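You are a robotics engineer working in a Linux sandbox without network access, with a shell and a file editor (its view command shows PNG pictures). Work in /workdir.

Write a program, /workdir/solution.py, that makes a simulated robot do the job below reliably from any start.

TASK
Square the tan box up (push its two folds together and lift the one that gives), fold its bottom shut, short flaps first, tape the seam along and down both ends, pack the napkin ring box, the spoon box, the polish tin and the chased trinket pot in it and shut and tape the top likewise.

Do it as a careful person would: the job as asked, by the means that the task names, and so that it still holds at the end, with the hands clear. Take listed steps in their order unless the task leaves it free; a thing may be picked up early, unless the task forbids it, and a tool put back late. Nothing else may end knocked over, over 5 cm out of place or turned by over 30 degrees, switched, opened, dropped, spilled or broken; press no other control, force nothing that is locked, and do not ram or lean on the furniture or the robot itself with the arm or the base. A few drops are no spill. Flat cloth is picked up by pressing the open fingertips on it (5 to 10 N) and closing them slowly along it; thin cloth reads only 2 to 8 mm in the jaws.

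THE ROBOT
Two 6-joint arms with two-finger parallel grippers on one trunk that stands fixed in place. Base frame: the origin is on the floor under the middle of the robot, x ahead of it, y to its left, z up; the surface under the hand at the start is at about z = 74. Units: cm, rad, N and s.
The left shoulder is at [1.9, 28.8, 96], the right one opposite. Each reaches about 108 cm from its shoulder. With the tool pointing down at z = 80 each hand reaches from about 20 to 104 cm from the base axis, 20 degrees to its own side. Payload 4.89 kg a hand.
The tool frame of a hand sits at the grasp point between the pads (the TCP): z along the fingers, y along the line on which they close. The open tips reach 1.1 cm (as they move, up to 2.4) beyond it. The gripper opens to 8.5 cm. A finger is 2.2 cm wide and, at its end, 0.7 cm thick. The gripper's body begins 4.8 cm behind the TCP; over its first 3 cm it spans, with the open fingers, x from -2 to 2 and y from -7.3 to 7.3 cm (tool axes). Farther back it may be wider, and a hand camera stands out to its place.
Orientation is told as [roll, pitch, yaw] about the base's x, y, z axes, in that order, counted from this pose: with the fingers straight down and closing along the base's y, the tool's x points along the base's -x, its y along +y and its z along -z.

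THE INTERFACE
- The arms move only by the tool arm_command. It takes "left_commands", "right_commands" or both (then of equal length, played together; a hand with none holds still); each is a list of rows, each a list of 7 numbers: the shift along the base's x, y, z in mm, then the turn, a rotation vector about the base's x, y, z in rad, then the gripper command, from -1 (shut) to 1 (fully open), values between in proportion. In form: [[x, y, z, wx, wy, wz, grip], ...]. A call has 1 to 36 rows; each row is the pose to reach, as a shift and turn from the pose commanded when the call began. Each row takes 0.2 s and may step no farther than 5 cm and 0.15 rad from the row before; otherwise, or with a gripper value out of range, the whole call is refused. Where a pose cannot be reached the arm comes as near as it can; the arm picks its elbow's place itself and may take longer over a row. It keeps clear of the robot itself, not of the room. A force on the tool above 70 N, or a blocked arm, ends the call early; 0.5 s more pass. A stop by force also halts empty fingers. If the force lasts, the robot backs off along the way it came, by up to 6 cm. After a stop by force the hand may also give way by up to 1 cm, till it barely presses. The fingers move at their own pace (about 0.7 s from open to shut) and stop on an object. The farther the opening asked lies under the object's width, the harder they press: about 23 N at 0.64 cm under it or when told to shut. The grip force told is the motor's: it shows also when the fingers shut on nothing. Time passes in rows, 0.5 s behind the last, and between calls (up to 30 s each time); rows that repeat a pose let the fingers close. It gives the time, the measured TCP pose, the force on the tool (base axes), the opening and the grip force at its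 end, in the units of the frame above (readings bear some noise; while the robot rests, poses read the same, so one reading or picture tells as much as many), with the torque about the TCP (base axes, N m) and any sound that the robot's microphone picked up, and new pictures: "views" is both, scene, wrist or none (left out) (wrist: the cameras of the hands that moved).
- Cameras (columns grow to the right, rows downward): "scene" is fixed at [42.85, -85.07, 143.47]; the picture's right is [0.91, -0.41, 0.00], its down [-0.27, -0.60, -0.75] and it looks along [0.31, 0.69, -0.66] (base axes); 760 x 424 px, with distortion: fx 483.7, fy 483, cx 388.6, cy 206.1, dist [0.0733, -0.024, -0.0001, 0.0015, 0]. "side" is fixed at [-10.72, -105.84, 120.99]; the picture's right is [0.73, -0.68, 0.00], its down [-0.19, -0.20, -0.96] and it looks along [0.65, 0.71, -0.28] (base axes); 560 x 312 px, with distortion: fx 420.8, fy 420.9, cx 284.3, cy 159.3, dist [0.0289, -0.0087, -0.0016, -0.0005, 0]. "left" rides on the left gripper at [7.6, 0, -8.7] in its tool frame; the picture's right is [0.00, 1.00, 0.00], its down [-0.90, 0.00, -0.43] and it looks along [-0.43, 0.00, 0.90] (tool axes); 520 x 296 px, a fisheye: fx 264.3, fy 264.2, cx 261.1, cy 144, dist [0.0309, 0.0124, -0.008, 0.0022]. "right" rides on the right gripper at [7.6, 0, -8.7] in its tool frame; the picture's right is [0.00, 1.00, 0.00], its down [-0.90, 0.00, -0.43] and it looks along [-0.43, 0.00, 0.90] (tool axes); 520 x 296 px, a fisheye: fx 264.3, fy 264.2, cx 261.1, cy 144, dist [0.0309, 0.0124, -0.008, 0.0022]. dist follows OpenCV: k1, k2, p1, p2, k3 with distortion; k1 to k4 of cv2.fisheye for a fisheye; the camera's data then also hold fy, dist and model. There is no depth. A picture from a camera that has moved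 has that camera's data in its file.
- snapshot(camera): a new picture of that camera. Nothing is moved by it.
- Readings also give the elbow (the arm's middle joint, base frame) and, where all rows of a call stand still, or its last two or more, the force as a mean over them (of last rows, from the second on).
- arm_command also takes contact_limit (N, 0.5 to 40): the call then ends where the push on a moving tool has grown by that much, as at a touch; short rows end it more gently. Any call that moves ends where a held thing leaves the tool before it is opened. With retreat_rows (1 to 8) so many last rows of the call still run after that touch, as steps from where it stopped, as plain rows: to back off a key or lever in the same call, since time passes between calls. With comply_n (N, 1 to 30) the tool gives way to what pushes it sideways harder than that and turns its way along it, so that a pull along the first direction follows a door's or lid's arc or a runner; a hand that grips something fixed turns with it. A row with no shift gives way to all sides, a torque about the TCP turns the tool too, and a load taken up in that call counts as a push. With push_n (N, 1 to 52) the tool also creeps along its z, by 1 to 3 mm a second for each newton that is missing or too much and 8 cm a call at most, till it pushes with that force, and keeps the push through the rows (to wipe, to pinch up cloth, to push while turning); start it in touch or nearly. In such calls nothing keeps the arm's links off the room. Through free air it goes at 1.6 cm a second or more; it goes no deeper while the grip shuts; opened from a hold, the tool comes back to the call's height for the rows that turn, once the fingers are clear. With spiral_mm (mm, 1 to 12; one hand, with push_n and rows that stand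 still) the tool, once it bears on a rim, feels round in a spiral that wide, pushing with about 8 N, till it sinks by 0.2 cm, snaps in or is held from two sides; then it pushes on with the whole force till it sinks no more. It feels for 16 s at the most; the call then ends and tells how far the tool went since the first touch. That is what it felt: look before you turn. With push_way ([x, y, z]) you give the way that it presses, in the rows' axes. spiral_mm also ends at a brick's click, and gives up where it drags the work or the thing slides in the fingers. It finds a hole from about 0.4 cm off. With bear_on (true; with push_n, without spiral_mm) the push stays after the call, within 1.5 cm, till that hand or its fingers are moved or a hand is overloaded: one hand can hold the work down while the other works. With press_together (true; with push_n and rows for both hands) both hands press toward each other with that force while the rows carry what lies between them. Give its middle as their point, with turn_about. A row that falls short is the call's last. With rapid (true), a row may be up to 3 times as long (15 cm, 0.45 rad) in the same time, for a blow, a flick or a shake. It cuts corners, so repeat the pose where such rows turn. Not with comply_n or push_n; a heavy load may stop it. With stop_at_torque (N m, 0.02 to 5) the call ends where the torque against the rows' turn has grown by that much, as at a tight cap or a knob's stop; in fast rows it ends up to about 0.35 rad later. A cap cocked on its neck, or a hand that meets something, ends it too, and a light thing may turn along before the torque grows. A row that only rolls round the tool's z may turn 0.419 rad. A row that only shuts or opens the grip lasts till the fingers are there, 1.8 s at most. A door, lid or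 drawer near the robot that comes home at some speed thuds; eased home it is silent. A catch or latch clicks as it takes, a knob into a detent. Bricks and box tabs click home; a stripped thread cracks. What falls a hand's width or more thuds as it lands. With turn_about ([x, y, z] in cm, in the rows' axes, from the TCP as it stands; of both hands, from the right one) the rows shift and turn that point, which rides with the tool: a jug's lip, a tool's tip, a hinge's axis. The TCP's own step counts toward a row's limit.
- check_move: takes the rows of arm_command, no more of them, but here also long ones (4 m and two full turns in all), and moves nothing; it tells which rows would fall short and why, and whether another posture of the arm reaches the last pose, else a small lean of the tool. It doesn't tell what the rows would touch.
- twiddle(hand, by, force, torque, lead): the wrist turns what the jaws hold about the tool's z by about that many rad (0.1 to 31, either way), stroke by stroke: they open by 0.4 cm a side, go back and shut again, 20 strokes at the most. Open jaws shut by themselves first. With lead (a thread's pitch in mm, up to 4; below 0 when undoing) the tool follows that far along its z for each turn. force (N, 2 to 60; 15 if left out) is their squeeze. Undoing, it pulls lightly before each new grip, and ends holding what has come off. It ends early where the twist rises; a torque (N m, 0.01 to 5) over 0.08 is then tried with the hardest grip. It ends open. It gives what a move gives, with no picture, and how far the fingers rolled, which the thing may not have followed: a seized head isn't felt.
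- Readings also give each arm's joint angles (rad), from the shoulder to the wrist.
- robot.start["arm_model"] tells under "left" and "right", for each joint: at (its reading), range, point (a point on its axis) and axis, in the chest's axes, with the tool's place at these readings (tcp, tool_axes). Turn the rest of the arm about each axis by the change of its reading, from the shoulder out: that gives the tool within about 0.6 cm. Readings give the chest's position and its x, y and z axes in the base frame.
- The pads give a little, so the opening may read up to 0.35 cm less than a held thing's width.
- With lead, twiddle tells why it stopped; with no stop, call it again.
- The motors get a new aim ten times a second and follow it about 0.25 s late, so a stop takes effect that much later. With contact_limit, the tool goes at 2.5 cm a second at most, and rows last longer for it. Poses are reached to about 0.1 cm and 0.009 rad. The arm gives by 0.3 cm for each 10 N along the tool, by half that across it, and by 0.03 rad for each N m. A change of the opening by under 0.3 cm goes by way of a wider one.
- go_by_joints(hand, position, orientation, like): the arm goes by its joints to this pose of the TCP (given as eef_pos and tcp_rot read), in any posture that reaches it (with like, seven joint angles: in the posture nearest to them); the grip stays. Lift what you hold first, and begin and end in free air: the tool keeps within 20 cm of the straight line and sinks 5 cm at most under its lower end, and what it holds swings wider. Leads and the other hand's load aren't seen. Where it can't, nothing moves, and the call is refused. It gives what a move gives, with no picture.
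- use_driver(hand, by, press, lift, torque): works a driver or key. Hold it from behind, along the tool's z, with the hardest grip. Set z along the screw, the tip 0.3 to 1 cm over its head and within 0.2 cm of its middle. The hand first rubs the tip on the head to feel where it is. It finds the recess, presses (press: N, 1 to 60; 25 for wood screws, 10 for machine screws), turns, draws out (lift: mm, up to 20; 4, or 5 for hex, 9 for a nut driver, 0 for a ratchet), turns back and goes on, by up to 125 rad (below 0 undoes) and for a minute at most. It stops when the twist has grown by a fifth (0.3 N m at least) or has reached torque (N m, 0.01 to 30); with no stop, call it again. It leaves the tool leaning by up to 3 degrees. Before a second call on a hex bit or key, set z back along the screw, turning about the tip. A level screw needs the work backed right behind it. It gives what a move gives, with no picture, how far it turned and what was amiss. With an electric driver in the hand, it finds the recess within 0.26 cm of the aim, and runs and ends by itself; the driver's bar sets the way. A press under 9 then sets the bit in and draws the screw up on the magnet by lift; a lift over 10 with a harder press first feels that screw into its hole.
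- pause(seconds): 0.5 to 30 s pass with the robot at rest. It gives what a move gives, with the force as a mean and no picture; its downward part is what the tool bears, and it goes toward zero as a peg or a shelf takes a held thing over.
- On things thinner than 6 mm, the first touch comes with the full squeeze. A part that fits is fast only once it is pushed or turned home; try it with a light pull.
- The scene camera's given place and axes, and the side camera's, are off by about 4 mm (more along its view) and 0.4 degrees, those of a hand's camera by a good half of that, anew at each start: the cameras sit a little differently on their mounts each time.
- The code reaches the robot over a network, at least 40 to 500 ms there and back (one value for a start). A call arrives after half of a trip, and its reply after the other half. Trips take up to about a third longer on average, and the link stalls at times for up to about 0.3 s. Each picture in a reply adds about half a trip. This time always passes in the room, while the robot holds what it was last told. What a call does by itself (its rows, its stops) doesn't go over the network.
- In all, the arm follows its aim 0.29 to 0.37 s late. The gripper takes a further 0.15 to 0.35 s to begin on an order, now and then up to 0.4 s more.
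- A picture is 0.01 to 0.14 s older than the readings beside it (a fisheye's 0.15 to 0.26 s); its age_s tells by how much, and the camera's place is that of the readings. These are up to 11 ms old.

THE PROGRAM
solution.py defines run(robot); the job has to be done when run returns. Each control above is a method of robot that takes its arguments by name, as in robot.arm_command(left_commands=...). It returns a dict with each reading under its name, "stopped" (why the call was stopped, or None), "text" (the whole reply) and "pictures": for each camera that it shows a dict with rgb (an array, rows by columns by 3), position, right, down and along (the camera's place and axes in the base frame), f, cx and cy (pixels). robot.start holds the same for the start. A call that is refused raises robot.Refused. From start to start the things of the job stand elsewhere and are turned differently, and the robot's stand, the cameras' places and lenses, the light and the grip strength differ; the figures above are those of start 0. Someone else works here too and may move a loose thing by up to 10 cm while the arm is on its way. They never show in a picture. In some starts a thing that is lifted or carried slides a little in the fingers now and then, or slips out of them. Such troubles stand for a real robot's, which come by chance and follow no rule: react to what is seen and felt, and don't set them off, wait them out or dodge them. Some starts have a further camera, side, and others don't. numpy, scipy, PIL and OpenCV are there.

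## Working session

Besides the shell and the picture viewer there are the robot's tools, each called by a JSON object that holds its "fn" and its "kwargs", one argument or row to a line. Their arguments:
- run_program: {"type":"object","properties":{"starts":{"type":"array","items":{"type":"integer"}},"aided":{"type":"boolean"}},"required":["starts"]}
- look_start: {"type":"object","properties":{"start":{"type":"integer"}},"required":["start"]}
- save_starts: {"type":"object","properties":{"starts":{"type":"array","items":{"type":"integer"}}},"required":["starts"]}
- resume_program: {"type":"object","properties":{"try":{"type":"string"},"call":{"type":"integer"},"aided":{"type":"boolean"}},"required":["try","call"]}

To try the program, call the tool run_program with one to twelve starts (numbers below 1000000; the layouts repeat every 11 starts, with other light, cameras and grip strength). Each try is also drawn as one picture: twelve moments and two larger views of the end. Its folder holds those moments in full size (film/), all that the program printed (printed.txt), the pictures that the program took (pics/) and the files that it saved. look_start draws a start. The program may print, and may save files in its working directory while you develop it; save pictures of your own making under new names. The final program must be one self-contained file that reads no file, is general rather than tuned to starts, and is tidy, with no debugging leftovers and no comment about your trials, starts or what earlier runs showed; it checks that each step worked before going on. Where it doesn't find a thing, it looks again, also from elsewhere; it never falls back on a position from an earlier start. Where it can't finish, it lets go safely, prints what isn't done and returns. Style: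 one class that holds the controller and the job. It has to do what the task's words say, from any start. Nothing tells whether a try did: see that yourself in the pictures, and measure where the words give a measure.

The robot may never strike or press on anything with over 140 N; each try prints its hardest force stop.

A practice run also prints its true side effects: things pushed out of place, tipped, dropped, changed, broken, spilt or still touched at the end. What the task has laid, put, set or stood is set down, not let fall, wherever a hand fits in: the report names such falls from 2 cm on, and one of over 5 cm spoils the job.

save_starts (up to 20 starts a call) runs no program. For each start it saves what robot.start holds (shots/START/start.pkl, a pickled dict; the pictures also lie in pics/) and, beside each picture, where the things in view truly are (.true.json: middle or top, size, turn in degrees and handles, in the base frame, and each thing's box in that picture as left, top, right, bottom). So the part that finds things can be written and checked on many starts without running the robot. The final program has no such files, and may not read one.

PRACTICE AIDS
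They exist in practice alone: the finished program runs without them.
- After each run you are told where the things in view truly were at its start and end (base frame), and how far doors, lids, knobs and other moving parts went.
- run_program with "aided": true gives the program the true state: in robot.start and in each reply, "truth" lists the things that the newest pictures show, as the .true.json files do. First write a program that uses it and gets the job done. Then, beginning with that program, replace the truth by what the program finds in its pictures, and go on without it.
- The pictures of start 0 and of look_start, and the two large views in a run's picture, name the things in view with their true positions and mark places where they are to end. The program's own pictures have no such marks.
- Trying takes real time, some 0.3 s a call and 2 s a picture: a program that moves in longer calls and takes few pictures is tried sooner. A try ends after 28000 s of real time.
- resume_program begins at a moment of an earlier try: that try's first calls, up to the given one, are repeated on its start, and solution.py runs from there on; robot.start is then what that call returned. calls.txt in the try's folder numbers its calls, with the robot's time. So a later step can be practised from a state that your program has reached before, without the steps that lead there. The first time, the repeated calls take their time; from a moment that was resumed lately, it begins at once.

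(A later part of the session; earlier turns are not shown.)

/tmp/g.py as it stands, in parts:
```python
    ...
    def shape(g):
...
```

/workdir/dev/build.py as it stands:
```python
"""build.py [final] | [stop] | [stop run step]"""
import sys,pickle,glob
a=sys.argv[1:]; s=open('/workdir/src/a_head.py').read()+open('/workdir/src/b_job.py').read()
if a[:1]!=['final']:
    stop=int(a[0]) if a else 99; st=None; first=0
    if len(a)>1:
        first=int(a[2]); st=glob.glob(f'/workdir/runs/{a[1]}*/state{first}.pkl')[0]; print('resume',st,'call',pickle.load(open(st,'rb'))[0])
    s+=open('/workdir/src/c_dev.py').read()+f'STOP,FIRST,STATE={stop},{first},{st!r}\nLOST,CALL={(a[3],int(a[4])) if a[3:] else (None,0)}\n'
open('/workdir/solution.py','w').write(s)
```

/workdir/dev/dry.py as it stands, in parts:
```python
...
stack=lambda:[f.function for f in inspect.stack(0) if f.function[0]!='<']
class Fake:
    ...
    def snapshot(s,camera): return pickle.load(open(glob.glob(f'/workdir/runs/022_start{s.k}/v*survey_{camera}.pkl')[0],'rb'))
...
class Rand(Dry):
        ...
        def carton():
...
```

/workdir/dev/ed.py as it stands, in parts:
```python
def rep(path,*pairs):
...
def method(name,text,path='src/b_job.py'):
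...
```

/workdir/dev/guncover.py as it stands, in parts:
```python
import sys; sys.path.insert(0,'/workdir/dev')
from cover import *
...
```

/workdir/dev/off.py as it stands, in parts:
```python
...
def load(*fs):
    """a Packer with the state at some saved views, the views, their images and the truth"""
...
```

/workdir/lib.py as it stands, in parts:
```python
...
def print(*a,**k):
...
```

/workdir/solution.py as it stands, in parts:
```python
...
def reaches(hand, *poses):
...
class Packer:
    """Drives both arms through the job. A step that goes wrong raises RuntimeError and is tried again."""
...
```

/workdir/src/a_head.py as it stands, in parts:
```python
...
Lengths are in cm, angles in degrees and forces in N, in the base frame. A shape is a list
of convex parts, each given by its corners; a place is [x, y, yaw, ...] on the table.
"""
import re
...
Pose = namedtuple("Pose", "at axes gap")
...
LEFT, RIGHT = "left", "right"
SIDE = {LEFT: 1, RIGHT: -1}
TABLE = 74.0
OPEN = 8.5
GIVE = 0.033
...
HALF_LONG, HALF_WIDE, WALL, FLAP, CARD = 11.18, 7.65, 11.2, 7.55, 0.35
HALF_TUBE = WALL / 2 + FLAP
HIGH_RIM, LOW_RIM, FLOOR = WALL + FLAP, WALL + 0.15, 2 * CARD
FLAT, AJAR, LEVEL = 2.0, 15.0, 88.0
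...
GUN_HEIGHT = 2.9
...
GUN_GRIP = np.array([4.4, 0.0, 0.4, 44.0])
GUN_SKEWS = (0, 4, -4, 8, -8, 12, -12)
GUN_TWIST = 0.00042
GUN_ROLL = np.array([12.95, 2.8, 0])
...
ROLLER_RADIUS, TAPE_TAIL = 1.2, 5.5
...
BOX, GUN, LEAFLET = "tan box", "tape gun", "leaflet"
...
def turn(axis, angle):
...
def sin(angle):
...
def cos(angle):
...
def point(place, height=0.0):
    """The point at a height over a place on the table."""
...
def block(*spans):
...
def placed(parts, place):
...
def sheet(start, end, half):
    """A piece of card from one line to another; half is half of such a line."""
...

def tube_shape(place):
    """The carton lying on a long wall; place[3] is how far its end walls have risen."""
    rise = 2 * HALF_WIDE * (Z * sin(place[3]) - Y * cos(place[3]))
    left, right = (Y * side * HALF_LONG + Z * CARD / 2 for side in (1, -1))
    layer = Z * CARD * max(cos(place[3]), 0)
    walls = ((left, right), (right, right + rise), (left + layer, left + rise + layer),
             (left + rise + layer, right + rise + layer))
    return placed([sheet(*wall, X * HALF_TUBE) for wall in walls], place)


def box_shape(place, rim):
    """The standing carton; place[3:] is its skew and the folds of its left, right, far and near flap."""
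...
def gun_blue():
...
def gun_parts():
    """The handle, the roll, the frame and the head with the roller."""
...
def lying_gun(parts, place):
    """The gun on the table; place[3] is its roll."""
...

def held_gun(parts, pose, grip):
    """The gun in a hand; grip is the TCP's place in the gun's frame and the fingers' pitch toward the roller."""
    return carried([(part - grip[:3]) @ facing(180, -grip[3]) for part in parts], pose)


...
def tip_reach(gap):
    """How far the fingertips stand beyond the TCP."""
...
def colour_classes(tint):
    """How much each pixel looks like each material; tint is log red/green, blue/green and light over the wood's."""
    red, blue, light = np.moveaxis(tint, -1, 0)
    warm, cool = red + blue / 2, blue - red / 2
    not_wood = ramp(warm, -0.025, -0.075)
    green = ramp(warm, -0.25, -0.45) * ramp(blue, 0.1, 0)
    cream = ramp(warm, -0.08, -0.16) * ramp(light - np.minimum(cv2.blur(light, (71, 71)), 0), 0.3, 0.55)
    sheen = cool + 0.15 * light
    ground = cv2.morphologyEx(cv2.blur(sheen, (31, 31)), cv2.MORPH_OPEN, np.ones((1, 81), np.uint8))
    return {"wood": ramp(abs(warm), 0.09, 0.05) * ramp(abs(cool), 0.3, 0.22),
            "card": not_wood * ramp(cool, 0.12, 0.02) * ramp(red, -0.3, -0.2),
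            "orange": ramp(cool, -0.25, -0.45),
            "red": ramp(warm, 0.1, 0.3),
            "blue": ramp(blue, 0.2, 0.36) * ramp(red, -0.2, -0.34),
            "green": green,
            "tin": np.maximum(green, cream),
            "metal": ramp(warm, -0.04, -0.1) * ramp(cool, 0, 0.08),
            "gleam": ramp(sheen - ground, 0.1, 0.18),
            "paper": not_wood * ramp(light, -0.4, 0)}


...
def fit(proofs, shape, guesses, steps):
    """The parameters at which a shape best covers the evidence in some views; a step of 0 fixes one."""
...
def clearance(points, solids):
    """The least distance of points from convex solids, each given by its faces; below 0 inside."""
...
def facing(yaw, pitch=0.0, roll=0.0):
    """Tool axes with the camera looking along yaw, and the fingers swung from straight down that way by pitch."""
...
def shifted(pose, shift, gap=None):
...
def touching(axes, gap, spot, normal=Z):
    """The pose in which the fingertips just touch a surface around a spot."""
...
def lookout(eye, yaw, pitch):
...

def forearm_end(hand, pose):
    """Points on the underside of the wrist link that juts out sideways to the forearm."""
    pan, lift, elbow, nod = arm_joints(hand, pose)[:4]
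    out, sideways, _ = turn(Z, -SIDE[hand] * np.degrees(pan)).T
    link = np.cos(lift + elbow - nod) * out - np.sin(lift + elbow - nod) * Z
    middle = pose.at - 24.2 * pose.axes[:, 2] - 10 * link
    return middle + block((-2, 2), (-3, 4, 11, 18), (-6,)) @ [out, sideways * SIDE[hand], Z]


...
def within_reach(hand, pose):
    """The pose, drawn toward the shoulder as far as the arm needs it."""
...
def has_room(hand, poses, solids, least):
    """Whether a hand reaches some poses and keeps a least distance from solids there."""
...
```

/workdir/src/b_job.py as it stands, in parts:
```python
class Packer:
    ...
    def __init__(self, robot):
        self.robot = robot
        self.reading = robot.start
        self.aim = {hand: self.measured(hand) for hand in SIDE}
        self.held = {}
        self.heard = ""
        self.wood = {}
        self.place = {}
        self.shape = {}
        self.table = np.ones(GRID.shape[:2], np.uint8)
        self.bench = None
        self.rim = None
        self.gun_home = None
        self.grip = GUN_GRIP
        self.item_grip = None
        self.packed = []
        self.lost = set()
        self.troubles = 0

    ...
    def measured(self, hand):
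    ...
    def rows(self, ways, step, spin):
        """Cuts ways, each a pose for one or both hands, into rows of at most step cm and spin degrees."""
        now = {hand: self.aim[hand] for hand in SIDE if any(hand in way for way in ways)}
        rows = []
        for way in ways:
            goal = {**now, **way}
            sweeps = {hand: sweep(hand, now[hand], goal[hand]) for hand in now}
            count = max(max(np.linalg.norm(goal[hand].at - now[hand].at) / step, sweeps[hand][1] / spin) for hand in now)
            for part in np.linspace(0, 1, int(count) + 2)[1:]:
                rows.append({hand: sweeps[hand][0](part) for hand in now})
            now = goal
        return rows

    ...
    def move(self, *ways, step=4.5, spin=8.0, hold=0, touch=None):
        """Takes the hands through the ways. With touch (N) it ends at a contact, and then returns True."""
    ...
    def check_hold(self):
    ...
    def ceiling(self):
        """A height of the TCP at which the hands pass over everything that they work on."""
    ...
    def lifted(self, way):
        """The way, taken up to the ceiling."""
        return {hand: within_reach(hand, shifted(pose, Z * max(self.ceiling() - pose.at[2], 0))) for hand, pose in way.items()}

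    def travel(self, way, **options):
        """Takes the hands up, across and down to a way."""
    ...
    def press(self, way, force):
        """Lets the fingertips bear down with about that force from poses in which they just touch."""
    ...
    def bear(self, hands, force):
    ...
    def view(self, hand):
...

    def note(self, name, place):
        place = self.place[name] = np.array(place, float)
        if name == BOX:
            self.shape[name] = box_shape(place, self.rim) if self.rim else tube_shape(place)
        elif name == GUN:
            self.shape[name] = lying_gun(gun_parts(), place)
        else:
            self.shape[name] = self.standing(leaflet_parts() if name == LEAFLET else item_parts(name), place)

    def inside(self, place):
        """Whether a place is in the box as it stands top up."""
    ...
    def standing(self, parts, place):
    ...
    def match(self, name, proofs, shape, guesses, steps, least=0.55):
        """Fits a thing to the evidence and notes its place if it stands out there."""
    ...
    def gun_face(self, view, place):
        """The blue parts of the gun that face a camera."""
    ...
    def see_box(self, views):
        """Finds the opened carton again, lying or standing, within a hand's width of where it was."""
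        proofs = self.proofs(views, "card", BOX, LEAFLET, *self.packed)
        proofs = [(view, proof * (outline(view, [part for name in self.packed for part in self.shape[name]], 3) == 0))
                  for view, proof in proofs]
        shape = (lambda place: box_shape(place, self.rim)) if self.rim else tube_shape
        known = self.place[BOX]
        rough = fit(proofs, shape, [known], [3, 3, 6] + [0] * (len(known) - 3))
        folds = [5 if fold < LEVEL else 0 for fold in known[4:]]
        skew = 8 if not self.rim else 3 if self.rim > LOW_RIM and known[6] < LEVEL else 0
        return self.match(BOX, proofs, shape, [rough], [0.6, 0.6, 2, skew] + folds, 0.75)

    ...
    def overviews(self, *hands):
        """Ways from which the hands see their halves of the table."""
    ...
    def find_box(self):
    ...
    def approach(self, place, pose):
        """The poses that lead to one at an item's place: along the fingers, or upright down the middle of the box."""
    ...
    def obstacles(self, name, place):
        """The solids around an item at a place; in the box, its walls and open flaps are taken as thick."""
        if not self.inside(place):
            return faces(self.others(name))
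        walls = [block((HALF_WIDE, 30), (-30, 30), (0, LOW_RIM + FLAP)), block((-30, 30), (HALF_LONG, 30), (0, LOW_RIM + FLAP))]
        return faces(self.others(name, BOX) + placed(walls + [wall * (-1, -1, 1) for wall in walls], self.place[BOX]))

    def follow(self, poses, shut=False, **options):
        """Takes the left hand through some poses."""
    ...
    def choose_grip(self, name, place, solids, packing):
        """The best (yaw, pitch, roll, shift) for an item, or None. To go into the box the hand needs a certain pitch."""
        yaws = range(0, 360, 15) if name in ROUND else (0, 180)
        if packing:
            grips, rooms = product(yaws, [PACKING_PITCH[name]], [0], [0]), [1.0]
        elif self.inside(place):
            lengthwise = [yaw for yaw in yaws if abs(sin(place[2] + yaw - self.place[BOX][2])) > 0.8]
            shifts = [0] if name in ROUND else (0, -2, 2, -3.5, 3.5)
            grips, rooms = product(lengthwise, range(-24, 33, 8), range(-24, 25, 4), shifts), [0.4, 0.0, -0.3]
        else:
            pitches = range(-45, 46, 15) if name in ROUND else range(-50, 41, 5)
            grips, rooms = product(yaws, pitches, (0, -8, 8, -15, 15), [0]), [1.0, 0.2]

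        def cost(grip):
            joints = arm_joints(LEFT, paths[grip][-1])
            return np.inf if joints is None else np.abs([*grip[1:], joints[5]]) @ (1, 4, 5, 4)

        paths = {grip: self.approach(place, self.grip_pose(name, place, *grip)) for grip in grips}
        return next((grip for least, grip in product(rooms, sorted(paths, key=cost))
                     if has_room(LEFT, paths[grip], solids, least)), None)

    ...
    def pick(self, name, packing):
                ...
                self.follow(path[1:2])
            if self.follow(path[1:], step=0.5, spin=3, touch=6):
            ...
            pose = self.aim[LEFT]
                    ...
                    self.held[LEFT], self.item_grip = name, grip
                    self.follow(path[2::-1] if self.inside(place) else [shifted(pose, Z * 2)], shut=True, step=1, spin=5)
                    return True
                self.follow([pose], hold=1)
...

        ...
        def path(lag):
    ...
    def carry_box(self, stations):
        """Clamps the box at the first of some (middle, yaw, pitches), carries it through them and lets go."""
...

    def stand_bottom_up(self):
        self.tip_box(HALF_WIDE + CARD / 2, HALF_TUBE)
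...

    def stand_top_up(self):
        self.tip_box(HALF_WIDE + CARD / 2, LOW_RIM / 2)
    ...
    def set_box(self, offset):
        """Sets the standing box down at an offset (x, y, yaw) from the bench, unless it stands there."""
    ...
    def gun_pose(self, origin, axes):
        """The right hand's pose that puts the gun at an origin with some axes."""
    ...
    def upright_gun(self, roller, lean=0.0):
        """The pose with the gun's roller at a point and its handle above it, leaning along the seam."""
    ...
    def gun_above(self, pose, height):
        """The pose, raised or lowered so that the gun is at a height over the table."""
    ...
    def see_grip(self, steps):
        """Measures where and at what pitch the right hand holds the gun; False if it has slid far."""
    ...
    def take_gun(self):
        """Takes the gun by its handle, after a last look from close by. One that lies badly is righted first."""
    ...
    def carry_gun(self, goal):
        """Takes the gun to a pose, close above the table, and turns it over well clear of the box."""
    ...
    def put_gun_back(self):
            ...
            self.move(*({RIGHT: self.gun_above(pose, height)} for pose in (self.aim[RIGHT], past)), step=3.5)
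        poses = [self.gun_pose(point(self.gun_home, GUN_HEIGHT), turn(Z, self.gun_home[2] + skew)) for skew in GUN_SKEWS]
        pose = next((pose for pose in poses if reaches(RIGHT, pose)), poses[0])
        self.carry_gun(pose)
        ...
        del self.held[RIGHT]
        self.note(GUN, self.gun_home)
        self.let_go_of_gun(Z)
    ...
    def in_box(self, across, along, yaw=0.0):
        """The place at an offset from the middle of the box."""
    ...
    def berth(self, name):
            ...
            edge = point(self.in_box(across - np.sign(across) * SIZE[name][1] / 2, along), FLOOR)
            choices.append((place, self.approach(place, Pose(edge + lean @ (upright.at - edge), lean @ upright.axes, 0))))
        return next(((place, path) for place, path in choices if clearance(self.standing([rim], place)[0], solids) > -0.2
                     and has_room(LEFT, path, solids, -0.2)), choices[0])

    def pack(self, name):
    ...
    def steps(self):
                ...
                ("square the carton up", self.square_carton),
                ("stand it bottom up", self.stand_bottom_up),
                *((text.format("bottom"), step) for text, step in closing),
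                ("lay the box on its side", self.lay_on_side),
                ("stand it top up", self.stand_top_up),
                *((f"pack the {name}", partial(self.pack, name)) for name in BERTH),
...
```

```bash
cd /workdir && cp -r src dev/src_053 && cat dev/dry.py | cut -c1-260; grep -ln "gun_face\|overviews\|\.clamp\|flap_pusher\|lay_tape\|lay_on_side" dev/*.py; cat dev/inj.py | cut -c1-240
```

```text
import sys,glob,pickle,inspect,time; sys.path[:0]=['/workdir']
import lib, numpy as np
G={}; exec(open('/workdir/src/a_head.py').read()+open('/workdir/src/b_job.py').read(),G); globals().update({k:v for k,v in G.items() if k[0]!='_'})
stack=lambda:[f.function for f in inspect.stack(0) if f.function[0]!='<']
class Fake:
    class Refused(Exception): pass
    def __init__(s,k):
        s.k=k; s.start=pickle.load(open(f'/workdir/shots/{k}/start.pkl','rb')); s.r=dict(s.start,stopped=None,text=''); s.t=0; s.seen=set()
    def snapshot(s,camera): return pickle.load(open(glob.glob(f'/workdir/runs/022_start{s.k}/v*survey_{camera}.pkl')[0],'rb'))
    def arm_command(s,contact_limit=None,**c):
        P={h:s.job.measured(h) for h in SIDE}; st=stack(); n=len(list(c.values())[0]); s.t+=n*.2+.8; worst={}
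        solids={k:faces(v) for k,v in s.job.shape.items() if k in(LEAFLET,GUN,*SIZE) and k not in s.job.held.values()}
        for i in range(n):
            Q=dict(P)
            for h in SIDE:
                if h+'_commands' in c: r=np.array(c[h+'_commands'][i]); Q[h]=Pose(P[h].at+r[:3]/10,Rotation.from_rotvec(r[3:6]).as_matrix()@P[h].axes,(r[6]+1)*4.25)
            cl=lib.clear(Q)
            for h in SIDE:
                for k,v in solids.items():
                    if not({'set_down','take_gun','put_gun_back','slide','follow'}&set(st)) or k==LEAFLET: cl[h[0]+'~'+k[:4]]=clearance(carried([hand_skin(round(Q[h].gap,1))],Q[h])[0],v)+1.3
            for k,v in cl.items():
                if v<worst.get(k,(99,))[0]: worst[k]=v,Q
        for k,(v,q) in worst.items():
            w='/'.join(f for f in st[3:8][::-1] if f not in('attempt','run','<module>'))
            if v<(.03 if 'lim' in k else 6 if k=='arms' else 1.5) and (k,w) not in s.seen: s.seen.add((k,w)); print(f'   WARN {k} {v:.2f} {w}',*[q[h].at.round(0) for h in SIDE if k[0]==h[0] or k=='arms'],*[arm_joints(h,q[h]).round(2) for h in SIDE if k==h[0]+'
        for h,p in Q.items():
            g=p.gap
            if g<.1 and (h in s.job.held or 'pick' in st or 'take_gun' in st): g=4 if h==LEFT else 2.2
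            s.r=dict(s.r,**{h+'_eef_pos':p.at,h+'_tcp_rot':Rotation.from_matrix(p.axes@DOWN).as_euler('xyz'),h+'_finger_gap':g})
        return s.r
class Dry(Packer):
    def move(s,*w,**k):
        r=super().move(*w,**k); return r or (k.get('touch')==2.5)
    def force(s,h):
        f=stack()[1:3]
        return np.array([0,13.*SIDE[h],0]) if 'carry_box' in f else Z*next(x.frame.f_locals.get('force',20) for x in inspect.stack(0) if x.function in('bear','fold_flaps')) if {'bear','fold_flaps'}&set(f) else -4*Z if 'roll' not in f else (lambda L:L['normal']
    def look(s,*h): return super().look(*h) if s.bench is None else []
    def see_grip(s,g): return True
    def see_box(s,v): return True
    def see_gun(s,v): return super().see_gun(v) if v else True
    def see_item(s,n,v,in_box=None): return super().see_item(n,v) if v else True
    def see_flat_carton(s,v):
        if v: return super().see_flat_carton(v)
        s.nf=getattr(s,'nf',0)+1
        if s.nf>1: s.note(BOX,[*s.bench,2])
        return True
    def park(s,n): p=s.place[n]; t=time.time(); super().park(n); print('  park',n,p.round(0),'->',s.place[n].round(0),s.item_grip,'%.1fs'%(time.time()-t))
    def slide(s,n): p=s.place[n]; t=time.time(); super().slide(n); print('  slide',n,p.round(0),'->',s.place[n].round(0),'%.1fs'%(time.time()-t))
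    def check_tape(s):
        try: super().check_tape()
        except IndexError: pass
    def attempt(s,f): f()
class Rand(Dry):
    """a made-up layout on a real start's table"""
    def survey(s):
        super().survey(); R=np.random.default_rng(s.seed); U=R.uniform; edge=s.bench[0]-13; s.place={}; s.shape={}
        def put(name,draw,least):
            for _ in range(2000):
                s.note(name,draw()); pts=skin(s.shape[name],2.); pts=pts[pts[:,2]<TABLE+7]*(1,1,0)+Z*(TABLE+.3)
                flat=faces([np.vstack([p*(1,1,0)+Z*TABLE,p*(1,1,0)+Z*(TABLE+1)]) for p in s.others(name)])
                if clearance(pts,flat)>least and pts[:,0].min()>edge-2: return
            raise SystemExit('no layout')
        def carton():
            yaw=U(-55,55); m=np.array([U(76,85),U(-36,-9)]); return [*(m+(turn(Z,yaw)@Y)[:2]*HALF_WIDE),yaw,FLAT]
        put(BOX,carton,0); ys=np.vstack(s.shape[BOX])[:,1]
        put(LEAFLET,lambda:[U(107,122),U(-36,-8),U(-7,7)],1)
        put(GUN,lambda:[U(68,84),ys.min()-U(3,18),U(-20,38),0],3)
        for n in SIZE: put(n,lambda:[U(61,102),ys.max()+U(-2,30),U(-180,180)],3.5)
        s.gun_home=s.place[GUN]; s.bench[1]=max(-7.,max(p[:,1].max() for p in s.shape[GUN])+31)
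        print('  ',{k[:5]:v.round(0).tolist() for k,v in s.place.items()},s.bench)
for k in map(int,sys.argv[1:]):
    r=Fake(k%11); r.job=j=(Dry if k<11 else Rand)(r); j.seed=k; print('start',k); j.run(); print('  time',round(r.t),flush=True)

# ---- emulated troubles (practice only) ----
def claim():
    for i in range(99):
        try: os.mkdir(f'/tmp/inj/{i}'); return i
        except FileExistsError: pass
_move=Dev.move; _carry=Dev.carry_gun; _init=Dev.__init__
def init(s,robot):
    _init(s,robot); s.inj=dict(PLAN[claim()%len(PLAN)]); log('!!! PLAN',s.inj)
def move(s,*w,**k):
    name=s.held.get(LEFT)
    if s.inj.get(name) and where().endswith('pack') and len(w)==3:
        along=s.inj[name][0]; s.inj[name]=s.inj[name][1:]; p=shifted(w[1][LEFT],point(s.in_box(0,along))-point(w[1][LEFT].at))
        _move(s,w[0],w[1],{LEFT:p},step=3.5); _move(s,{LEFT:p._replace(gap=6.5)},hold=4); s.held.pop(LEFT); s.lost.add(name); log('!!! DROPPED',name,along); raise RuntimeError('emulated slip')
    return _move(s,*w,**k)
def carry(s,goal):
    key=('out' if goal.at[2]>TABLE+12 else 'back')+('B' if s.rim==HIGH_RIM else 'T')
    if key in s.inj:
        how=s.inj.pop(key); _carry(s,s.upright_gun(point(s.bench-Y*38))); p=s.aim[RIGHT]
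        s.move({RIGHT:p._replace(gap=3 if how=='slide' else 8)},hold=4)
        if how!='slide': s.move({RIGHT:shifted(p,-p.axes[:,2]*9,8)},hold=5); p=s.aim[RIGHT]._replace(gap=0)
        s.move({RIGHT:p},hold=3); log('!!! GUN',how); s.check_hold()
    _carry(s,goal)
Dev.move,Dev.carry_gun,Dev.__init__=move,carry,init
```

```bash
cd /workdir && grep -n "lambda L" dev/dry.py | cut -c250-500; python3 - <<'EOF'
import sys; sys.path.insert(0,'/workdir/dev')
from ed import *
rep('dev/dry.py',"        P={h:s.job.measured(h) for h in SIDE}; st=stack();","        REC.append((stack()[2],contact_limit,c))\n        P={h:s.job.measured(h) for h in SIDE}; st=stack();","class Fake:","REC=[]\nclass Fake:")
open('/workdir/dev/dry.py','a').write("pickle.dump(REC,open('/tmp/rec.pkl','wb'))\n")
EOF
python3 dev/dry.py 3 | tail -2; cp /tmp/rec.pkl /tmp/rec_old.pkl
```

```text
 L:L['normal']*L['force']-4*Z)(inspect.stack(0)[1].frame.f_locals)
The box is packed, and taped at the bottom and the top.
  time 817
```

```bash
cd /workdir && for d in runs/05[1-3]_*; do grep -c "snap" $d/log.txt; done | tr '\n' ' '; echo; cat > /tmp/e.py <<'EOF'
import sys; sys.path.insert(0,'/workdir/dev')
from ed import *
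# --- helpers without state go to the module level
for n in ('gun_face','overviews','clamp','flap_pusher'): method(n,'')
rep(A,'''def held_gun(parts, pose, grip):''','''def gun_face(view, place):
    """The blue parts of the lying gun that face a camera."""
    handle, hub, plate = lying_gun(gun_blue() + [GUN_ROLL], place)
    return [handle, hub] if (view.eye - hub[0]) @ (hub.mean(axis=0) - plate) > 0 else [handle]


def held_gun(parts, pose, grip):''',
'''def forearm_end(hand, pose):''','''def overviews(*hands):
    """Ways from which the hands see their halves of the table."""
    eyes = {LEFT: [(42, 16, 125), (50, 34, 120), (36, -2, 128)],
            RIGHT: [(42, -42, 125), (50, -58, 120), (36, -46, 128)]}
    return [{hand: lookout(eyes[hand][index], 0, 18) for hand in hands} for index in range(3)]


def clamp(middle, yaw, pitches, half):
    """The way in which the open fingertips of both hands bear on the box's end walls."""
    way = {}
    for (hand, side), pitch in zip(SIDE.items(), pitches):
        axes = turn(Z, yaw) @ turn(Y, -pitch) @ facing(-90 * side, 30)
        way[hand] = Pose(middle + turn(Z, yaw) @ Y * side * half - axes @ (-1.1, 0, tip_reach(6)), axes, 6)
    return way


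def flap_pusher(axes, out, hinge, fold, radius):
    """The pose with shut fingertips on the outside of a flap that is folded in by an angle."""
    normal = out * cos(fold) + Z * sin(fold)
    return touching(axes, 0, hinge + radius * (Z * cos(fold) - out * sin(fold)) + 0.2 * normal, normal)


def forearm_end(hand, pose):''',
'''            "green": green,
''','',
'''of convex parts, each given by its corners; a place is [x, y, yaw, ...] on the table.
''','''of convex parts, each given by its corners; a place is [x, y, yaw, ...] on the table; a way
maps one or both hands to a pose. Things are found by fitting their shapes to colour classes
in the pictures of the hand cameras.
''')
method('tube_shape','''
def tube_shape(place, shut=False):
    """The carton lying on a long wall, its far end open or shut; place[3] is how far its end walls have risen."""
    rise = 2 * HALF_WIDE * (Z * sin(place[3]) - Y * cos(place[3]))
    shortening = X * FLAP / 2 * shut
    left, right = (Y * side * HALF_LONG + Z * CARD / 2 - shortening for side in (1, -1))
    layer = Z * CARD * max(cos(place[3]), 0)
    walls = ((left, right), (right, right + rise), (left + layer, left + rise + layer),
             (left + rise + layer, right + rise + layer))
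    return placed([sheet(*wall, X * HALF_TUBE - shortening) for wall in walls], place)
''',A)
p='/workdir/'+B; s=open(p).read()
for n in ('gun_face','overviews','clamp','flap_pusher'): s=s.replace('self.'+n,n)
open(p,'w').write(s)
rep(B,'''        self.rim = None
        self.gun_home = None
        self.grip = GUN_GRIP
''','''        self.rim = None
        self.bottom_shut = False
        self.gun_home = None
        self.grip = GUN_GRIP
        self.gun_weight = None
        self.roller_offset = None
''',
'''            count = max(max(np.linalg.norm(goal[hand].at - now[hand].at) / step, sweeps[hand][1] / spin) for hand in now)
''','''            count = max(max(np.linalg.norm(goal[hand].at - now[hand].at) / step, sweeps[hand][1] / spin)
                        for hand in now)
''',
'''        return {hand: within_reach(hand, shifted(pose, Z * max(self.ceiling() - pose.at[2], 0))) for hand, pose in way.items()}
''','''        return {hand: within_reach(hand, shifted(pose, Z * max(self.ceiling() - pose.at[2], 0)))
                for hand, pose in way.items()}
''',
'''    def note(self, name, place):
''','''    def carton(self, place):
        return box_shape(place, self.rim) if self.rim else tube_shape(place, self.bottom_shut)

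    def note(self, name, place):
''',
'''box_shape(place, self.rim) if self.rim else tube_shape(place)
''','''self.carton(place)
''',
'''        shape = (lambda place: box_shape(place, self.rim)) if self.rim else tube_shape
''','',
'fit(proofs, shape, [known]','fit(proofs, self.carton, [known]',
'self.match(BOX, proofs, shape, [rough]','self.match(BOX, proofs, self.carton, [rough]',
'''        skew = 8 if not self.rim else 3 if self.rim > LOW_RIM and known[6] < LEVEL else 0
''','''        skew = 0 if self.bottom_shut else 3 if self.rim else 8
''',
'''        walls = [block((HALF_WIDE, 30), (-30, 30), (0, LOW_RIM + FLAP)), block((-30, 30), (HALF_LONG, 30), (0, LOW_RIM + FLAP))]
''','''        high = (0, LOW_RIM + FLAP)
        walls = [block((HALF_WIDE, 30), (-30, 30), high), block((-30, 30), (HALF_LONG, 30), high)]
''',
'''for an item, or None. To go into the box the hand needs a certain pitch."""''','''for an item, or None. For packing, the hand needs a certain pitch."""''',
'''                    self.follow(path[2::-1] if self.inside(place) else [shifted(pose, Z * 2)], shut=True, step=1, spin=5)
''','''                    lift = path[2::-1] if self.inside(place) else [shifted(pose, Z * 2)]
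                    self.follow(lift, shut=True, step=1, spin=5)
''',
'''        poses = [self.gun_pose(point(self.gun_home, GUN_HEIGHT), turn(Z, self.gun_home[2] + skew)) for skew in GUN_SKEWS]
''','''        home = self.gun_home
        poses = [self.gun_pose(point(home, GUN_HEIGHT), turn(Z, home[2] + skew)) for skew in GUN_SKEWS]
''','self.note(GUN, self.gun_home)','self.note(GUN, home)',
'''            choices.append((place, self.approach(place, Pose(edge + lean @ (upright.at - edge), lean @ upright.axes, 0))))
        return next(((place, path) for place, path in choices if clearance(self.standing([rim], place)[0], solids) > -0.2
                     and has_room(LEFT, path, solids, -0.2)), choices[0])
''','''            leaning = Pose(edge + lean @ (upright.at - edge), lean @ upright.axes, 0)
            choices.append((place, self.approach(place, leaning)))
        for place, path in choices:
            if clearance(self.standing([rim], place)[0], solids) > -0.2 and has_room(LEFT, path, solids, -0.2):
                return place, path
        return choices[0]
''',
'''                ("stand it bottom up", self.stand_bottom_up),''','''                ("stand it bottom up", partial(self.tip_box, HIGH_RIM)),''',
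'self.lay_on_side),','partial(self.tip_box, None)),','self.stand_top_up),','partial(self.tip_box, LOW_RIM)),')
for n in ('stand_bottom_up','lay_on_side','stand_top_up'): method(n,'')
method('tip_box','''
    def tip_box(self, rim):
        """Turns the box a quarter away from the robot, to stand with its rim at a height or, with None, to lie."""
        if rim == self.rim:
            return
        if self.rim:
            self.set_box(0)
        place = self.place[BOX]
        before, after = (height - WALL / 2 if height else HALF_WIDE + CARD / 2 for height in (self.rim, rim))
        start, end = point(place, before), point(self.bench, after)
        if not self.rim:
            start -= turn(Z, place[2]) @ Y * HALF_WIDE * cos(place[3])
        stations = [(start, place[2], (58, 58)), (start + Z * 1.5, place[2], (58, 58))]
        for angle in range(0, 91, 10):
            height = 1.5 + before * cos(angle) + after * sin(angle)
            stations.append((point(self.bench, height), 0, (58 - angle, 58 - angle)))
        self.carry_box(stations + [(end, 0, (-32, -32))])
        self.rim = rim
        self.note(BOX, [*self.bench, 0, 0, 0, 0, 0] if rim else [*self.bench, 90])
        self.find_box()
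''')
method('lay_tape','''
    def on_seam(self, run, down=0.0):
        """The point that far along the seam from the middle of the box, and that far under it."""
        return point(self.in_box(0, run), self.rim + 0.05 - down)

    def seam_normal(self, slope):
        """The way out of the card under the tape; the slope is -90 on the first end, 0 on top and 90 on the last."""
        return Z * cos(slope) + turn(Z, self.place[BOX][2]) @ Y * sin(slope)

    def rolling_gun(self, spot, slope, lean, force):
        """The pose that presses the roller on a spot with a force, as the arm and the grip give."""
        normal, lever = self.seam_normal(slope), spot - self.upright_gun(spot, lean).at
        give = GIVE * normal + GUN_TWIST * np.cross(np.cross(lever, normal), lever)
        return self.upright_gun(spot + self.roller_offset + normal * ROLLER_RADIUS - force * give, lean)

    def roll_to(self, spot, slope, lean):
        """Rolls the tape on up to a spot, and corrects the roller's offset by the force that is felt there."""
        normal, force = self.seam_normal(slope), {0: 8.5, 90: 6}.get(abs(slope), 5)
        for _ in range(6):
            self.move({RIGHT: self.rolling_gun(spot, slope, lean, force)}, step=0.6, hold=2)
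            self.check_hold()
            felt = np.linalg.norm(self.force(RIGHT) - self.gun_weight)
            if felt > 2:
                break
            self.roller_offset -= normal * 0.25
        if not 2 < felt < 24:
            raise RuntimeError("the roller does not run on the box")
        error = (self.aim[RIGHT].at - self.rolling_gun(spot, slope, lean, felt).at) @ normal
        self.roller_offset += normal * np.clip(0.7 * error, 0 if slope % 90 else -0.3, 0.4)

    def begin_strip(self):
        """Brings the gun to the box, and rolls the tape up the first end and over a third of the seam."""
        self.carry_gun(self.upright_gun(self.on_seam(-HALF_LONG - 4, TAPE_TAIL)))
        self.move({RIGHT: self.upright_gun(self.on_seam(-HALF_LONG - 2, TAPE_TAIL))}, step=2, hold=3)
        self.gun_weight, self.roller_offset = self.force(RIGHT), np.zeros(3)
        if not self.see_grip([0.4, 0.2, 0, 3]) or self.gun_weight[2] > -2:
            raise RuntimeError("the tape gun has slid in the fingers")
        for down in (TAPE_TAIL, TAPE_TAIL, 3, 0.6):
            self.roll_to(self.on_seam(-HALF_LONG, down), -90, 0)
        for run, slope in ((0.15, -65), (0.35, -40), (0.65, -20), (1.2, 0)):
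            self.roll_to(self.on_seam(run - HALF_LONG), slope, 0)
        for run, lean in ((-8.5, 3), (-6, 8), (-3, 15)):
            self.roll_to(self.on_seam(run), 0, lean)

    def finish_strip(self):
        """Rolls the tape over the rest of the seam and down the last end, and tilts the gun until its blade cuts."""
        for run in (-3, 0, 3.5, 7, 10.3):
            self.roll_to(self.on_seam(run), 0, 15 + (run + 3) * 3.2)
        edge = [(self.on_seam(HALF_LONG + 0.5 * sin(slope), 0.3 * sin(slope)), slope, 60 + slope / 18, force)
                for slope, force in ((20, 4), (40, 2), (60, 1), (80, 1))]
        edge.append((self.on_seam(HALF_LONG + 0.4, 1.2), 90, 65, 1))
        self.move(*({RIGHT: self.rolling_gun(*station)} for station in edge), step=0.4)
        for down in (1.7, 3.3, TAPE_TAIL):
            self.roll_to(self.on_seam(HALF_LONG, down), 90, 65)
        self.heard = ""
        for lean in (55, 46, 40, 36, 32, 28):
            if "snap" not in self.heard:
                self.roll_to(self.on_seam(HALF_LONG, TAPE_TAIL), 90, lean)
        self.move({RIGHT: shifted(self.aim[RIGHT], self.seam_normal(90) * 2.5)},
                  {RIGHT: self.upright_gun(self.on_seam(HALF_LONG + 2.5, -3), 10)}, step=1.5)

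    def lay_tape(self):
        """Lays one strip while the left hand holds the flaps shut: astride the seam at first, then beside it."""
        place = self.place[BOX]
        across, along, _ = turn(Z, place[2]).T
        astride = touching(facing(place[2] - 90, 45), 6.5, self.on_seam(7))
        beside = touching(facing(place[2] - 156, 50), 0, self.on_seam(0) + across * 5.8)
        self.travel({LEFT: shifted(astride, Z * 7)})
        self.move({LEFT: astride}, step=0.8)
        self.press({LEFT: astride}, 25)
        self.take_gun()
        self.bear([LEFT], 25)
        self.begin_strip()
        self.follow([shifted(astride, Z * 0.2, OPEN), shifted(astride, Z * 5, OPEN)], step=1)
        self.follow([shifted(beside, Z * 5 + along * 3), shifted(beside, Z)])
        self.press({LEFT: beside}, 25)
        self.finish_strip()
        self.bottom_shut = True
        self.note(BOX, [*place[:3], 0, 90, 90, 90, 90])
        self.follow([shifted(beside, Z * 3)], step=1)
''')
rep('dev/dry.py',"'roll' not in f","'roll_to' not in f")
EOF
python3 /tmp/e.py && python3 dev/dry.py 3 | tail -3 && python3 - <<'EOF'
import pickle,numpy as np
a,b=[pickle.load(open(f,'rb')) for f in('/tmp/rec_old.pkl','/tmp/rec.pkl')]
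print(len(a),len(b))
def same(x,y): return x[1]==y[1] and x[2].keys()==y[2].keys() and all(np.shape(x[2][k])==np.shape(y[2][k]) and np.allclose(x[2][k],y[2][k],atol=1e-6) for k in x[2])
i=0
while same(a[i],b[i]): i+=1
j=1
while same(a[-j],b[-j]): j+=1
print('differ',[x[0] for x in a[i:len(a)-j+1]],[x[0] for x in b[i:len(b)-j+1]])
EOF
awk 'length>120' src/a_head.py src/b_job.py
```

```text
0 2 3 4 3 2 2 3 2 3 3 3 3 2 2 2 3 3 4 2 3 3 2 3 4 2 2 2 2 2 2 2 2 
  park polish tin [69. 10.  0.] -> [70. 30.  0.] (345, 0, 0, 0) 0.3s
The box is packed, and taped at the bottom and the top.
  time 820
275 276
differ ['move', 'move', 'move', 'move', 'move', 'move', 'move', 'move', 'move', 'move', 'move', 'move', 'move', 'move', 'move', 'move', 'move', 'move', 'move', 'move', 'move', 'move', 'move', 'move', 'move', 'move', 'move', 'move', 'move', 'move', 'move', 'move', 'move', 'move', 'move', 'move', 'move', 'move', 'move', 'move', 'move', 'move', 'move', 'move', 'move', 'move', 'move', 'move', 'move', 'move', 'move', 'move', 'move', 'move', 'move', 'move', 'move', 'move', 'move', 'move', 'move', 'move', 'move', 'move', 'move', 'move', 'move', 'move', 'move', 'move', 'move', 'move', 'move', 'move', 'move', 'move', 'move', 'move', 'move', 'move', 'move', 'move', 'move', 'move', 'move', 'move', 'move', 'move', 'move', 'move', 'move', 'move', 'move', 'move', 'move', 'move', 'move', 'move'] ['move', 'move', 'move', 'move', 'move', 'move', 'move', 'move', 'move', 'move', 'move', 'move', 'move', 'move', 'move', 'move', 'move', 'move', 'move', 'move', 'move', 'move', 'move', 'move', 'move', 'move', 'move', 'move', 'move', 'move', 'move', 'move', 'move', 'move', 'move', 'move', 'move', 'move', 'move', 'move', 'move', 'move', 'move', 'move', 'move', 'move', 'move', 'move', 'move', 'move', 'move',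 'move', 'move', 'move', 'move', 'move', 'move', 'move', 'move', 'move', 'move', 'move', 'move', 'move', 'move', 'move', 'move', 'move', 'move', 'move', 'move', 'move', 'move', 'move', 'move', 'move', 'move', 'move', 'move', 'move', 'move', 'move', 'move', 'move', 'move', 'move', 'move', 'move', 'move', 'move', 'move', 'move', 'move', 'move', 'move', 'move', 'move', 'move', 'move']
```

```bash
cd /workdir && python3 - <<'EOF'
import pickle,numpy as np
a,b=[pickle.load(open(f,'rb')) for f in('/tmp/rec_old.pkl','/tmp/rec.pkl')]
def d(x,y):
    if x[1]!=y[1] or x[2].keys()!=y[2].keys(): return 999
    return max(np.abs(np.array(x[2][k])[-1]-np.array(y[2][k])[-1]).max()+ (len(x[2][k])!=len(y[2][k]))*100 for k in x[2])
i=0
while d(a[i],b[i])<1e-6: i+=1
print('first diff',i)
print([(k,round(float(d(a[k],b[k+1])),3)) for k in range(i,len(a)) if d(a[k],b[k+1])>1e-6])
EOF
grep -h "heard" runs/05[1-3]_*/log.txt | sed -E 's/^[0-9]+ \[[0-9]+\] ([^ ]+) .*(heard: [a-z, ]*).*/\1 \2/' | sort | uniq -c | sort -rn | head -20; grep -n -B1 -A1 snap runs/053_start58/log.txt | cut -c1-150
```

```text
first diff 141
[(141, 396.176), (144, 0.75), (148, 0.75), (238, 100.0)]
    585 tape/lay_tape/roll heard: rip
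    248 tape/lay_tape/roll heard: rip, rip
     49 tape/lay_tape/roll heard: snap
     20 tape/lay_tape/roll heard: rip stops so far
     13 tape/return_gun/put_gun_back heard: snap
      8 tape/lay_tape/roll heard: rip, rip stops so far
      6 tape/lay_tape/roll heard: snap, rip, snap, rip
      4 tape/lay_tape/roll heard: snap, rip, snap, rip, snap, rip, snap, rip
      3 tape/lay_tape/roll heard: snap, rip
      2 tape/lay_tape/roll heard: rip, snap, rip
      2 pack heard: thud stopped in row 
      1 tape/return_gun/put_gun_back heard: snap stops so far
      1 tape/lay_tape/roll heard: snap, rip, snap, rip, snap, rip
      1 tape/lay_tape/roll heard: snap, rip, snap, rip stops so far
      1 tape/lay_tape/roll heard: snap stops so far
      1 tape/lay_tape/roll heard: rip, rip, rip
      1 tape/lay_tape heard: snap, rip
142-143 [367] tape/lay_tape/roll r [ 55.4   3.3 103.6] F[-3  3 -4] g2.2
143:144 [369] tape/lay_tape/roll r [ 57.    2.2 104.7] F[-8  6 -2] g2.2 heard: snap
144-145 [372] tape/lay_tape r [ 62.9  -2.4 115.7] F[ 0  0 -4] g2.2
--
318-324 [844] tape/lay_tape/roll r [51.6  6.4 93.7] F[-5  4 -4] g2.2 heard: rip
319:325 [846] tape/lay_tape/roll r [51.7  6.5 91.4] F[-5  4 -4] g2.2 heard: rip, snap, rip
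320-326 [849] tape/lay_tape/roll r [53.6  5.  94. ] F[-5  4 -5] g2.2
321:327 [851] tape/lay_tape/roll r [55.6  3.4 96.2] F[-4  3 -5] g2.2 heard: snap, rip
322-328 [855] tape/lay_tape r [ 63.4  -2.9 108.2] F[ 0  1 -3] g2.2
323-329 [857] tape/lay_tape l [78.6 -5.  90.8] F[-1  0  0] g0.0
324:330 [860] tape/return_gun/put_gun_back r [ 90.2 -23.9 110.4] F[ 0  0 -4] g2.2 heard: snap
325-332 [870] tape/return_gun/put_gun_back/carry_gun r [ 85.2 -54.2  82.8] F[ 0  0 -4] g2.2
```

```bash
cd /workdir && python3 - <<'EOF'
import glob,re
for d in sorted(glob.glob('runs/05[1-3]_*')):
    out=[]; st=None
    for l in open(d+'/log.txt'):
        if l.startswith('=== step') and 'tape the' in l: out.append('| '+('B' if 'bottom' in l else 'T'))
        if 'snap' in l:
            m=re.match(r'(\d+) \S+ (\S+) r \[(.*?)\] F(\[.*?\]).*heard: ([a-z, ]*)',l)
            out.append(f"{m[1]}:{m[2].split('/')[-1][:4]} z{m[3].split()[2]} {''.join(w[0] for w in m[5].replace('stops so far','').split())}")
    print(d[-2:],*out)
EOF
```

```text
34
35 | B 163:roll z104.3 s | T 345:roll z97.1 s
36 | B 142:roll z105. s | T 320:roll z94.2 srsrsrsr 323:put_ z109.8 s
37 | B 133:roll z103.7 s | T 318:roll z94.1 sr 319:lay_ z108.3 sr 321:put_ z110.1 s
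38 | B 185:roll z104.7 s | T 381:roll z93.6 srsr 384:put_ z109.4 s
39 | B 152:roll z104.6 s | T 335:roll z97.3 s
40 | B 122:roll z104.4 s | T 303:roll z97.3 s
41 | B 178:roll z104.7 s | T 360:roll z94.1 srsr 363:put_ z110.2 s
42 | B 145:roll z104.6 s | T 328:roll z98.2 s
43 | B 132:roll z104.6 s | T 313:roll z93.9 srsrsrsr 316:put_ z110.1 s
44 | B 160:roll z104. s | T 345:roll z93.9 srsr 348:put_ z110.4 s
45 | B 155:roll z104.5 s | T 341:roll z94. srsr 344:put_ z109.8 s
46 | B 156:roll z104.5 s | T 338:roll z96. srsrsrsr 341:put_ z109.9 s
47 | B 144:roll z104.6 s | T 328:roll z97.3 s
48 | B 146:roll z104.7 s | T 330:roll z97.3 s
49 | B 174:roll z104.6 s | T 373:roll z97.3 s
50 | B 161:roll z104.4 s | T 349:roll z90.7 sr 352:roll z96.5 s
51 | B 126:roll z104.3 s | T 306:roll z93.9 srsr 309:put_ z109.8 s
52 | B 195:roll z104.7 s | T 374:roll z91.4 rsr 375:roll z94.1 srsrsr 378:put_ z110.2 s
53 | B 151:roll z104.8 s | T 339:roll z97.2 s
54 | B 138:roll z104.7 s | T 319:roll z94.3 srsrsrsr 322:put_ z110.2 s
55 | B 200:roll z103.4 s | T 383:roll z96.2 srsr 386:put_ z110.4 s
56 | B | B 178:roll z104.6 s | T 365:roll z97.2 s
57 | B 165:roll z103.2 s | T 348:roll z94. srsr 351:put_ z110.3 s
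58 | B 144:roll z104.7 s | T 325:roll z91.4 rsr 327:roll z96.2 sr 330:put_ z110.4 s
59 | B 146:roll z104.2 s | T 330:roll z97.1 s
60 | B 174:roll z104.7 s | T 361:roll z97.5 s
61 | B 157:roll z104.6 s | T 340:roll z97.2 s
62 | B 139:roll z104.6 s | T 322:roll z97.1 s
63 | B 186:roll z104.4 s | T 382:roll z97.3 s
64 | B 145:roll z104.8 s | T 350:roll z97.6 s
65 | B 132:roll z104.7 s | T 316:roll z97.3 s
66 | B 165:roll z104.7 s | T | T 381:roll z97.2 s
```

```bash
cd /workdir && grep -n -B8 -A5 "^348 " runs/053_start57/log.txt | cut -c1-150; echo; grep -n -B8 -A4 "^330 " runs/053_start59/log.txt | cut -c1-150; sed -n '345,353p' runs/053_start57/calls.txt | cut -c1-300; grep -n -i -r "snap\|rip" NOTES* notes* dev/*.md 2>/dev/null | head; ls
```

```text
332-340 [812] tape/lay_tape/roll r [ 67.8  -8.4 105.4] F[0 0 3] g2.2 heard: rip, rip
333-341 [815] tape/lay_tape/roll r [ 62.1  -4.1 103.8] F[1 0 5] g2.2 heard: rip, rip
334-342 [819] tape/lay_tape/roll r [ 56.8   0.3 101.5] F[ 1 -1  7] g2.2 heard: rip, rip
335-343 [822] tape/lay_tape/roll r [52.1  4.  98.9] F[1 0 5] g2.2 heard: rip
336-344 [826] tape/lay_tape r [49.6  6.1 95.3] F[ 0  0 -4] g2.2
337-345 [828] tape/lay_tape/roll r [50.2  5.6 95.2] F[-3  2 -4] g2.2 heard: rip
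338-346 [829] tape/lay_tape/roll r [50.2  5.5 93.6] F[-4  3 -4] g2.2 heard: rip
339-347 [831] tape/lay_tape/roll r [50.3  5.5 91.5] F[-4  4 -4] g2.2 heard: rip
340:348 [833] tape/lay_tape/roll r [52.  4. 94.] F[-3  3 -4] g2.2 heard: snap, rip, snap, rip
341-349 [837] tape/lay_tape r [ 61.8  -3.5 108.3] F[ 0  0 -4] g2.2
342-350 [839] tape/lay_tape l [76.8 -5.3 90.6] F[-1  0  0] g0.0
343-351 [842] tape/return_gun/put_gun_back r [ 88.6 -24.6 110.3] F[ 0  0 -2] g2.2 heard: snap
344-353 [853] tape/return_gun/put_gun_back/carry_gun r [ 77.6 -50.7  82.1] F[ 0  0 -4] g2.2
345-354 [854] tape/return_gun/put_gun_back r [ 77.7 -50.7  78.9] F[ 1  0 -4] g2.2

317-322 [828] tape/lay_tape/roll r [ 57.2   1.  101.5] F[1 0 4] g2.2 heard: rip, rip
318-323 [831] tape/lay_tape/roll r [52.5  4.6 98.7] F[0 0 6] g2.2 heard: rip
319-324 [836] tape/lay_tape r [49.9  6.7 95.3] F[ 0 -1 -4] g2.2
320-325 [837] tape/lay_tape/roll r [50.5  6.2 95.2] F[-2  2 -4] g2.2
321-326 [839] tape/lay_tape/roll r [50.6  6.1 93.6] F[-4  3 -3] g2.2 heard: rip
322-327 [841] tape/lay_tape/roll r [50.7  6.1 91.4] F[-5  4 -3] g2.2 heard: rip
323-328 [843] tape/lay_tape/roll r [52.4  4.6 94. ] F[-4  3 -4] g2.2
324-329 [846] tape/lay_tape/roll r [54.5  3.1 96. ] F[-5  4 -5] g2.2
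325:330 [848] tape/lay_tape/roll r [55.8  2.1 97.1] F[-6  5 -4] g2.2 heard: snap
326-331 [851] tape/lay_tape r [ 62.2  -2.9 107.9] F[ 0  1 -3] g2.2
327-332 [853] tape/lay_tape l [77.3 -4.8 90.8] F[0 0 1] g0.0
328-333 [856] tape/return_gun/put_gun_back r [ 89.1 -24.  110.1] F[ 0  0 -4] g2.2
329-335 [868] tape/return_gun/put_gun_back/carry_gun r [ 77.3 -54.9  82.3] F[ 0  0 -4] g2.2
345 827.5 s arm_command
346 829.1 s arm_command
347 831.0 s arm_command
348 833.2 s arm_command
349 837.1 s arm_command
350 838.7 s arm_command
351 841.6 s arm_command
352 850.3 s arm_command
353 852.8 s arm_command
__pycache__
dev
lib.py
pics
runs
shots
solution.py
src
start0
```

```bash
cd /workdir && grep -n "GRIP" runs/053_start57/log.txt | tail -1; cat > dev/cut.py <<'EOF'


def run(robot):
    global CALL0
    CALL0=344
    d=Dev(robot); d.__dict__.update(pickle.load(open('/workdir/runs/053_start57/state16.pkl','rb'))[1])
    d.aim={h:d.measured(h)._replace(gap=0) for h in SIDE}; d.held={RIGHT:GUN}; d.grip=np.array(GRIP)
    d.gun_weight=d.force(RIGHT); d.roller_offset=np.zeros(3)
    d.roller_offset=d.aim[RIGHT].at-d.rolling_gun(d.on_seam(HALF_LONG+.4,1.2),90,65,1).at; log('offset',d.roller_offset,d.gun_weight)
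    def snap(tag,*cams):
        for c in cams:
            try: cv2.imwrite(f'x_{tag}_{c}.png',np.uint8(robot.snapshot(camera=c)['pictures'][c]['rgb'])[...,::-1])
            except Exception as e: log('nocam',c)
    def low(): log('   lowest',[round(p[:,2].min()-TABLE,1) for p in held_gun(gun_parts(),d.measured(RIGHT),d.grip)],d.force(RIGHT)-d.gun_weight,d.reading['right_ft_torque'])
    for down in (1.7,3.3,TAIL):
        d.roll_to(d.on_seam(HALF_LONG,down),90,65); low()
    snap('a','right','scene','side')
    for lean in LEANS:
        d.roll_to(d.on_seam(HALF_LONG,TAIL),90,lean); low()
    snap('b','right','scene','side')
    d.move({RIGHT:shifted(d.aim[RIGHT],d.seam_normal(90)*2.5)},step=1.5,hold=2); snap('c','right','scene','side')
    d.move({LEFT:shifted(d.aim[LEFT],Z*5)},step=1)
    d.note(BOX,[*d.place[BOX][:3],0,90,90,90,90])
    d.move({LEFT:lookout(point(d.in_box(24,12),30),d.place[BOX][2]-170,35)},hold=3); snap('d','left')
    d.move({RIGHT:d.upright_gun(d.on_seam(HALF_LONG+2.5,-3),10)},step=1.5,hold=2); snap('e','left','right','scene','side')
    for i,run in enumerate((5,-6,-HALF_LONG-6)):
        d.move({RIGHT:d.gun_above(d.upright_gun(point(d.in_box(0,run))),15.5)},step=3.5,hold=2); snap(f'f{i}','left','scene','side')
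    d.move({LEFT:lookout(point(d.in_box(6,30),24),d.place[BOX][2]-108,30)},hold=3); snap('g','left')
EOF
```

```text
313:   GRIP [ 4.07 -0.23  0.18 46.2 ] True
```

```bash
cd /workdir && python3 dev/build.py && cat dev/cut.py >> solution.py && echo 'GRIP=[4.07,-0.23,0.18,46.2]; TAIL=5.5; LEANS=[55]' >> solution.py && cat > dev/t1.py <<'EOF'
from off import *
j=Packer.__new__(Packer); j.__dict__.update(pickle.load(open('/workdir/runs/053_start57/state16.pkl','rb'))[1])
print(j.place[BOX], reaches(LEFT,lookout(point(j.in_box(24,12),30),j.place[BOX][2]-170,35)), reaches(LEFT,lookout(point(j.in_box(6,30),24),j.place[BOX][2]-108,30)))
j.roller_offset=np.zeros(3)
for lean in (65,55,46,40,36): print(lean,[round(p[:,2].min()-TABLE,1) for p in held_gun(gun_parts(),j.rolling_gun(j.on_seam(HALF_LONG,5.5),90,lean,0),j.grip)])
EOF
python3 dev/t1.py
```

```text
[ 72.86 -11.68  51.78   0.    88.    88.    52.61  58.15] True True
65 [np.float64(15.0), np.float64(10.7), np.float64(6.6), np.float64(4.6)]
55 [np.float64(17.3), np.float64(11.7), np.float64(7.2), np.float64(4.5)]
46 [np.float64(19.0), np.float64(12.3), np.float64(7.7), np.float64(4.4)]
40 [np.float64(20.0), np.float64(12.6), np.float64(8.0), np.float64(4.4)]
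36 [np.float64(20.6), np.float64(12.7), np.float64(8.2), np.float64(4.4)]
```

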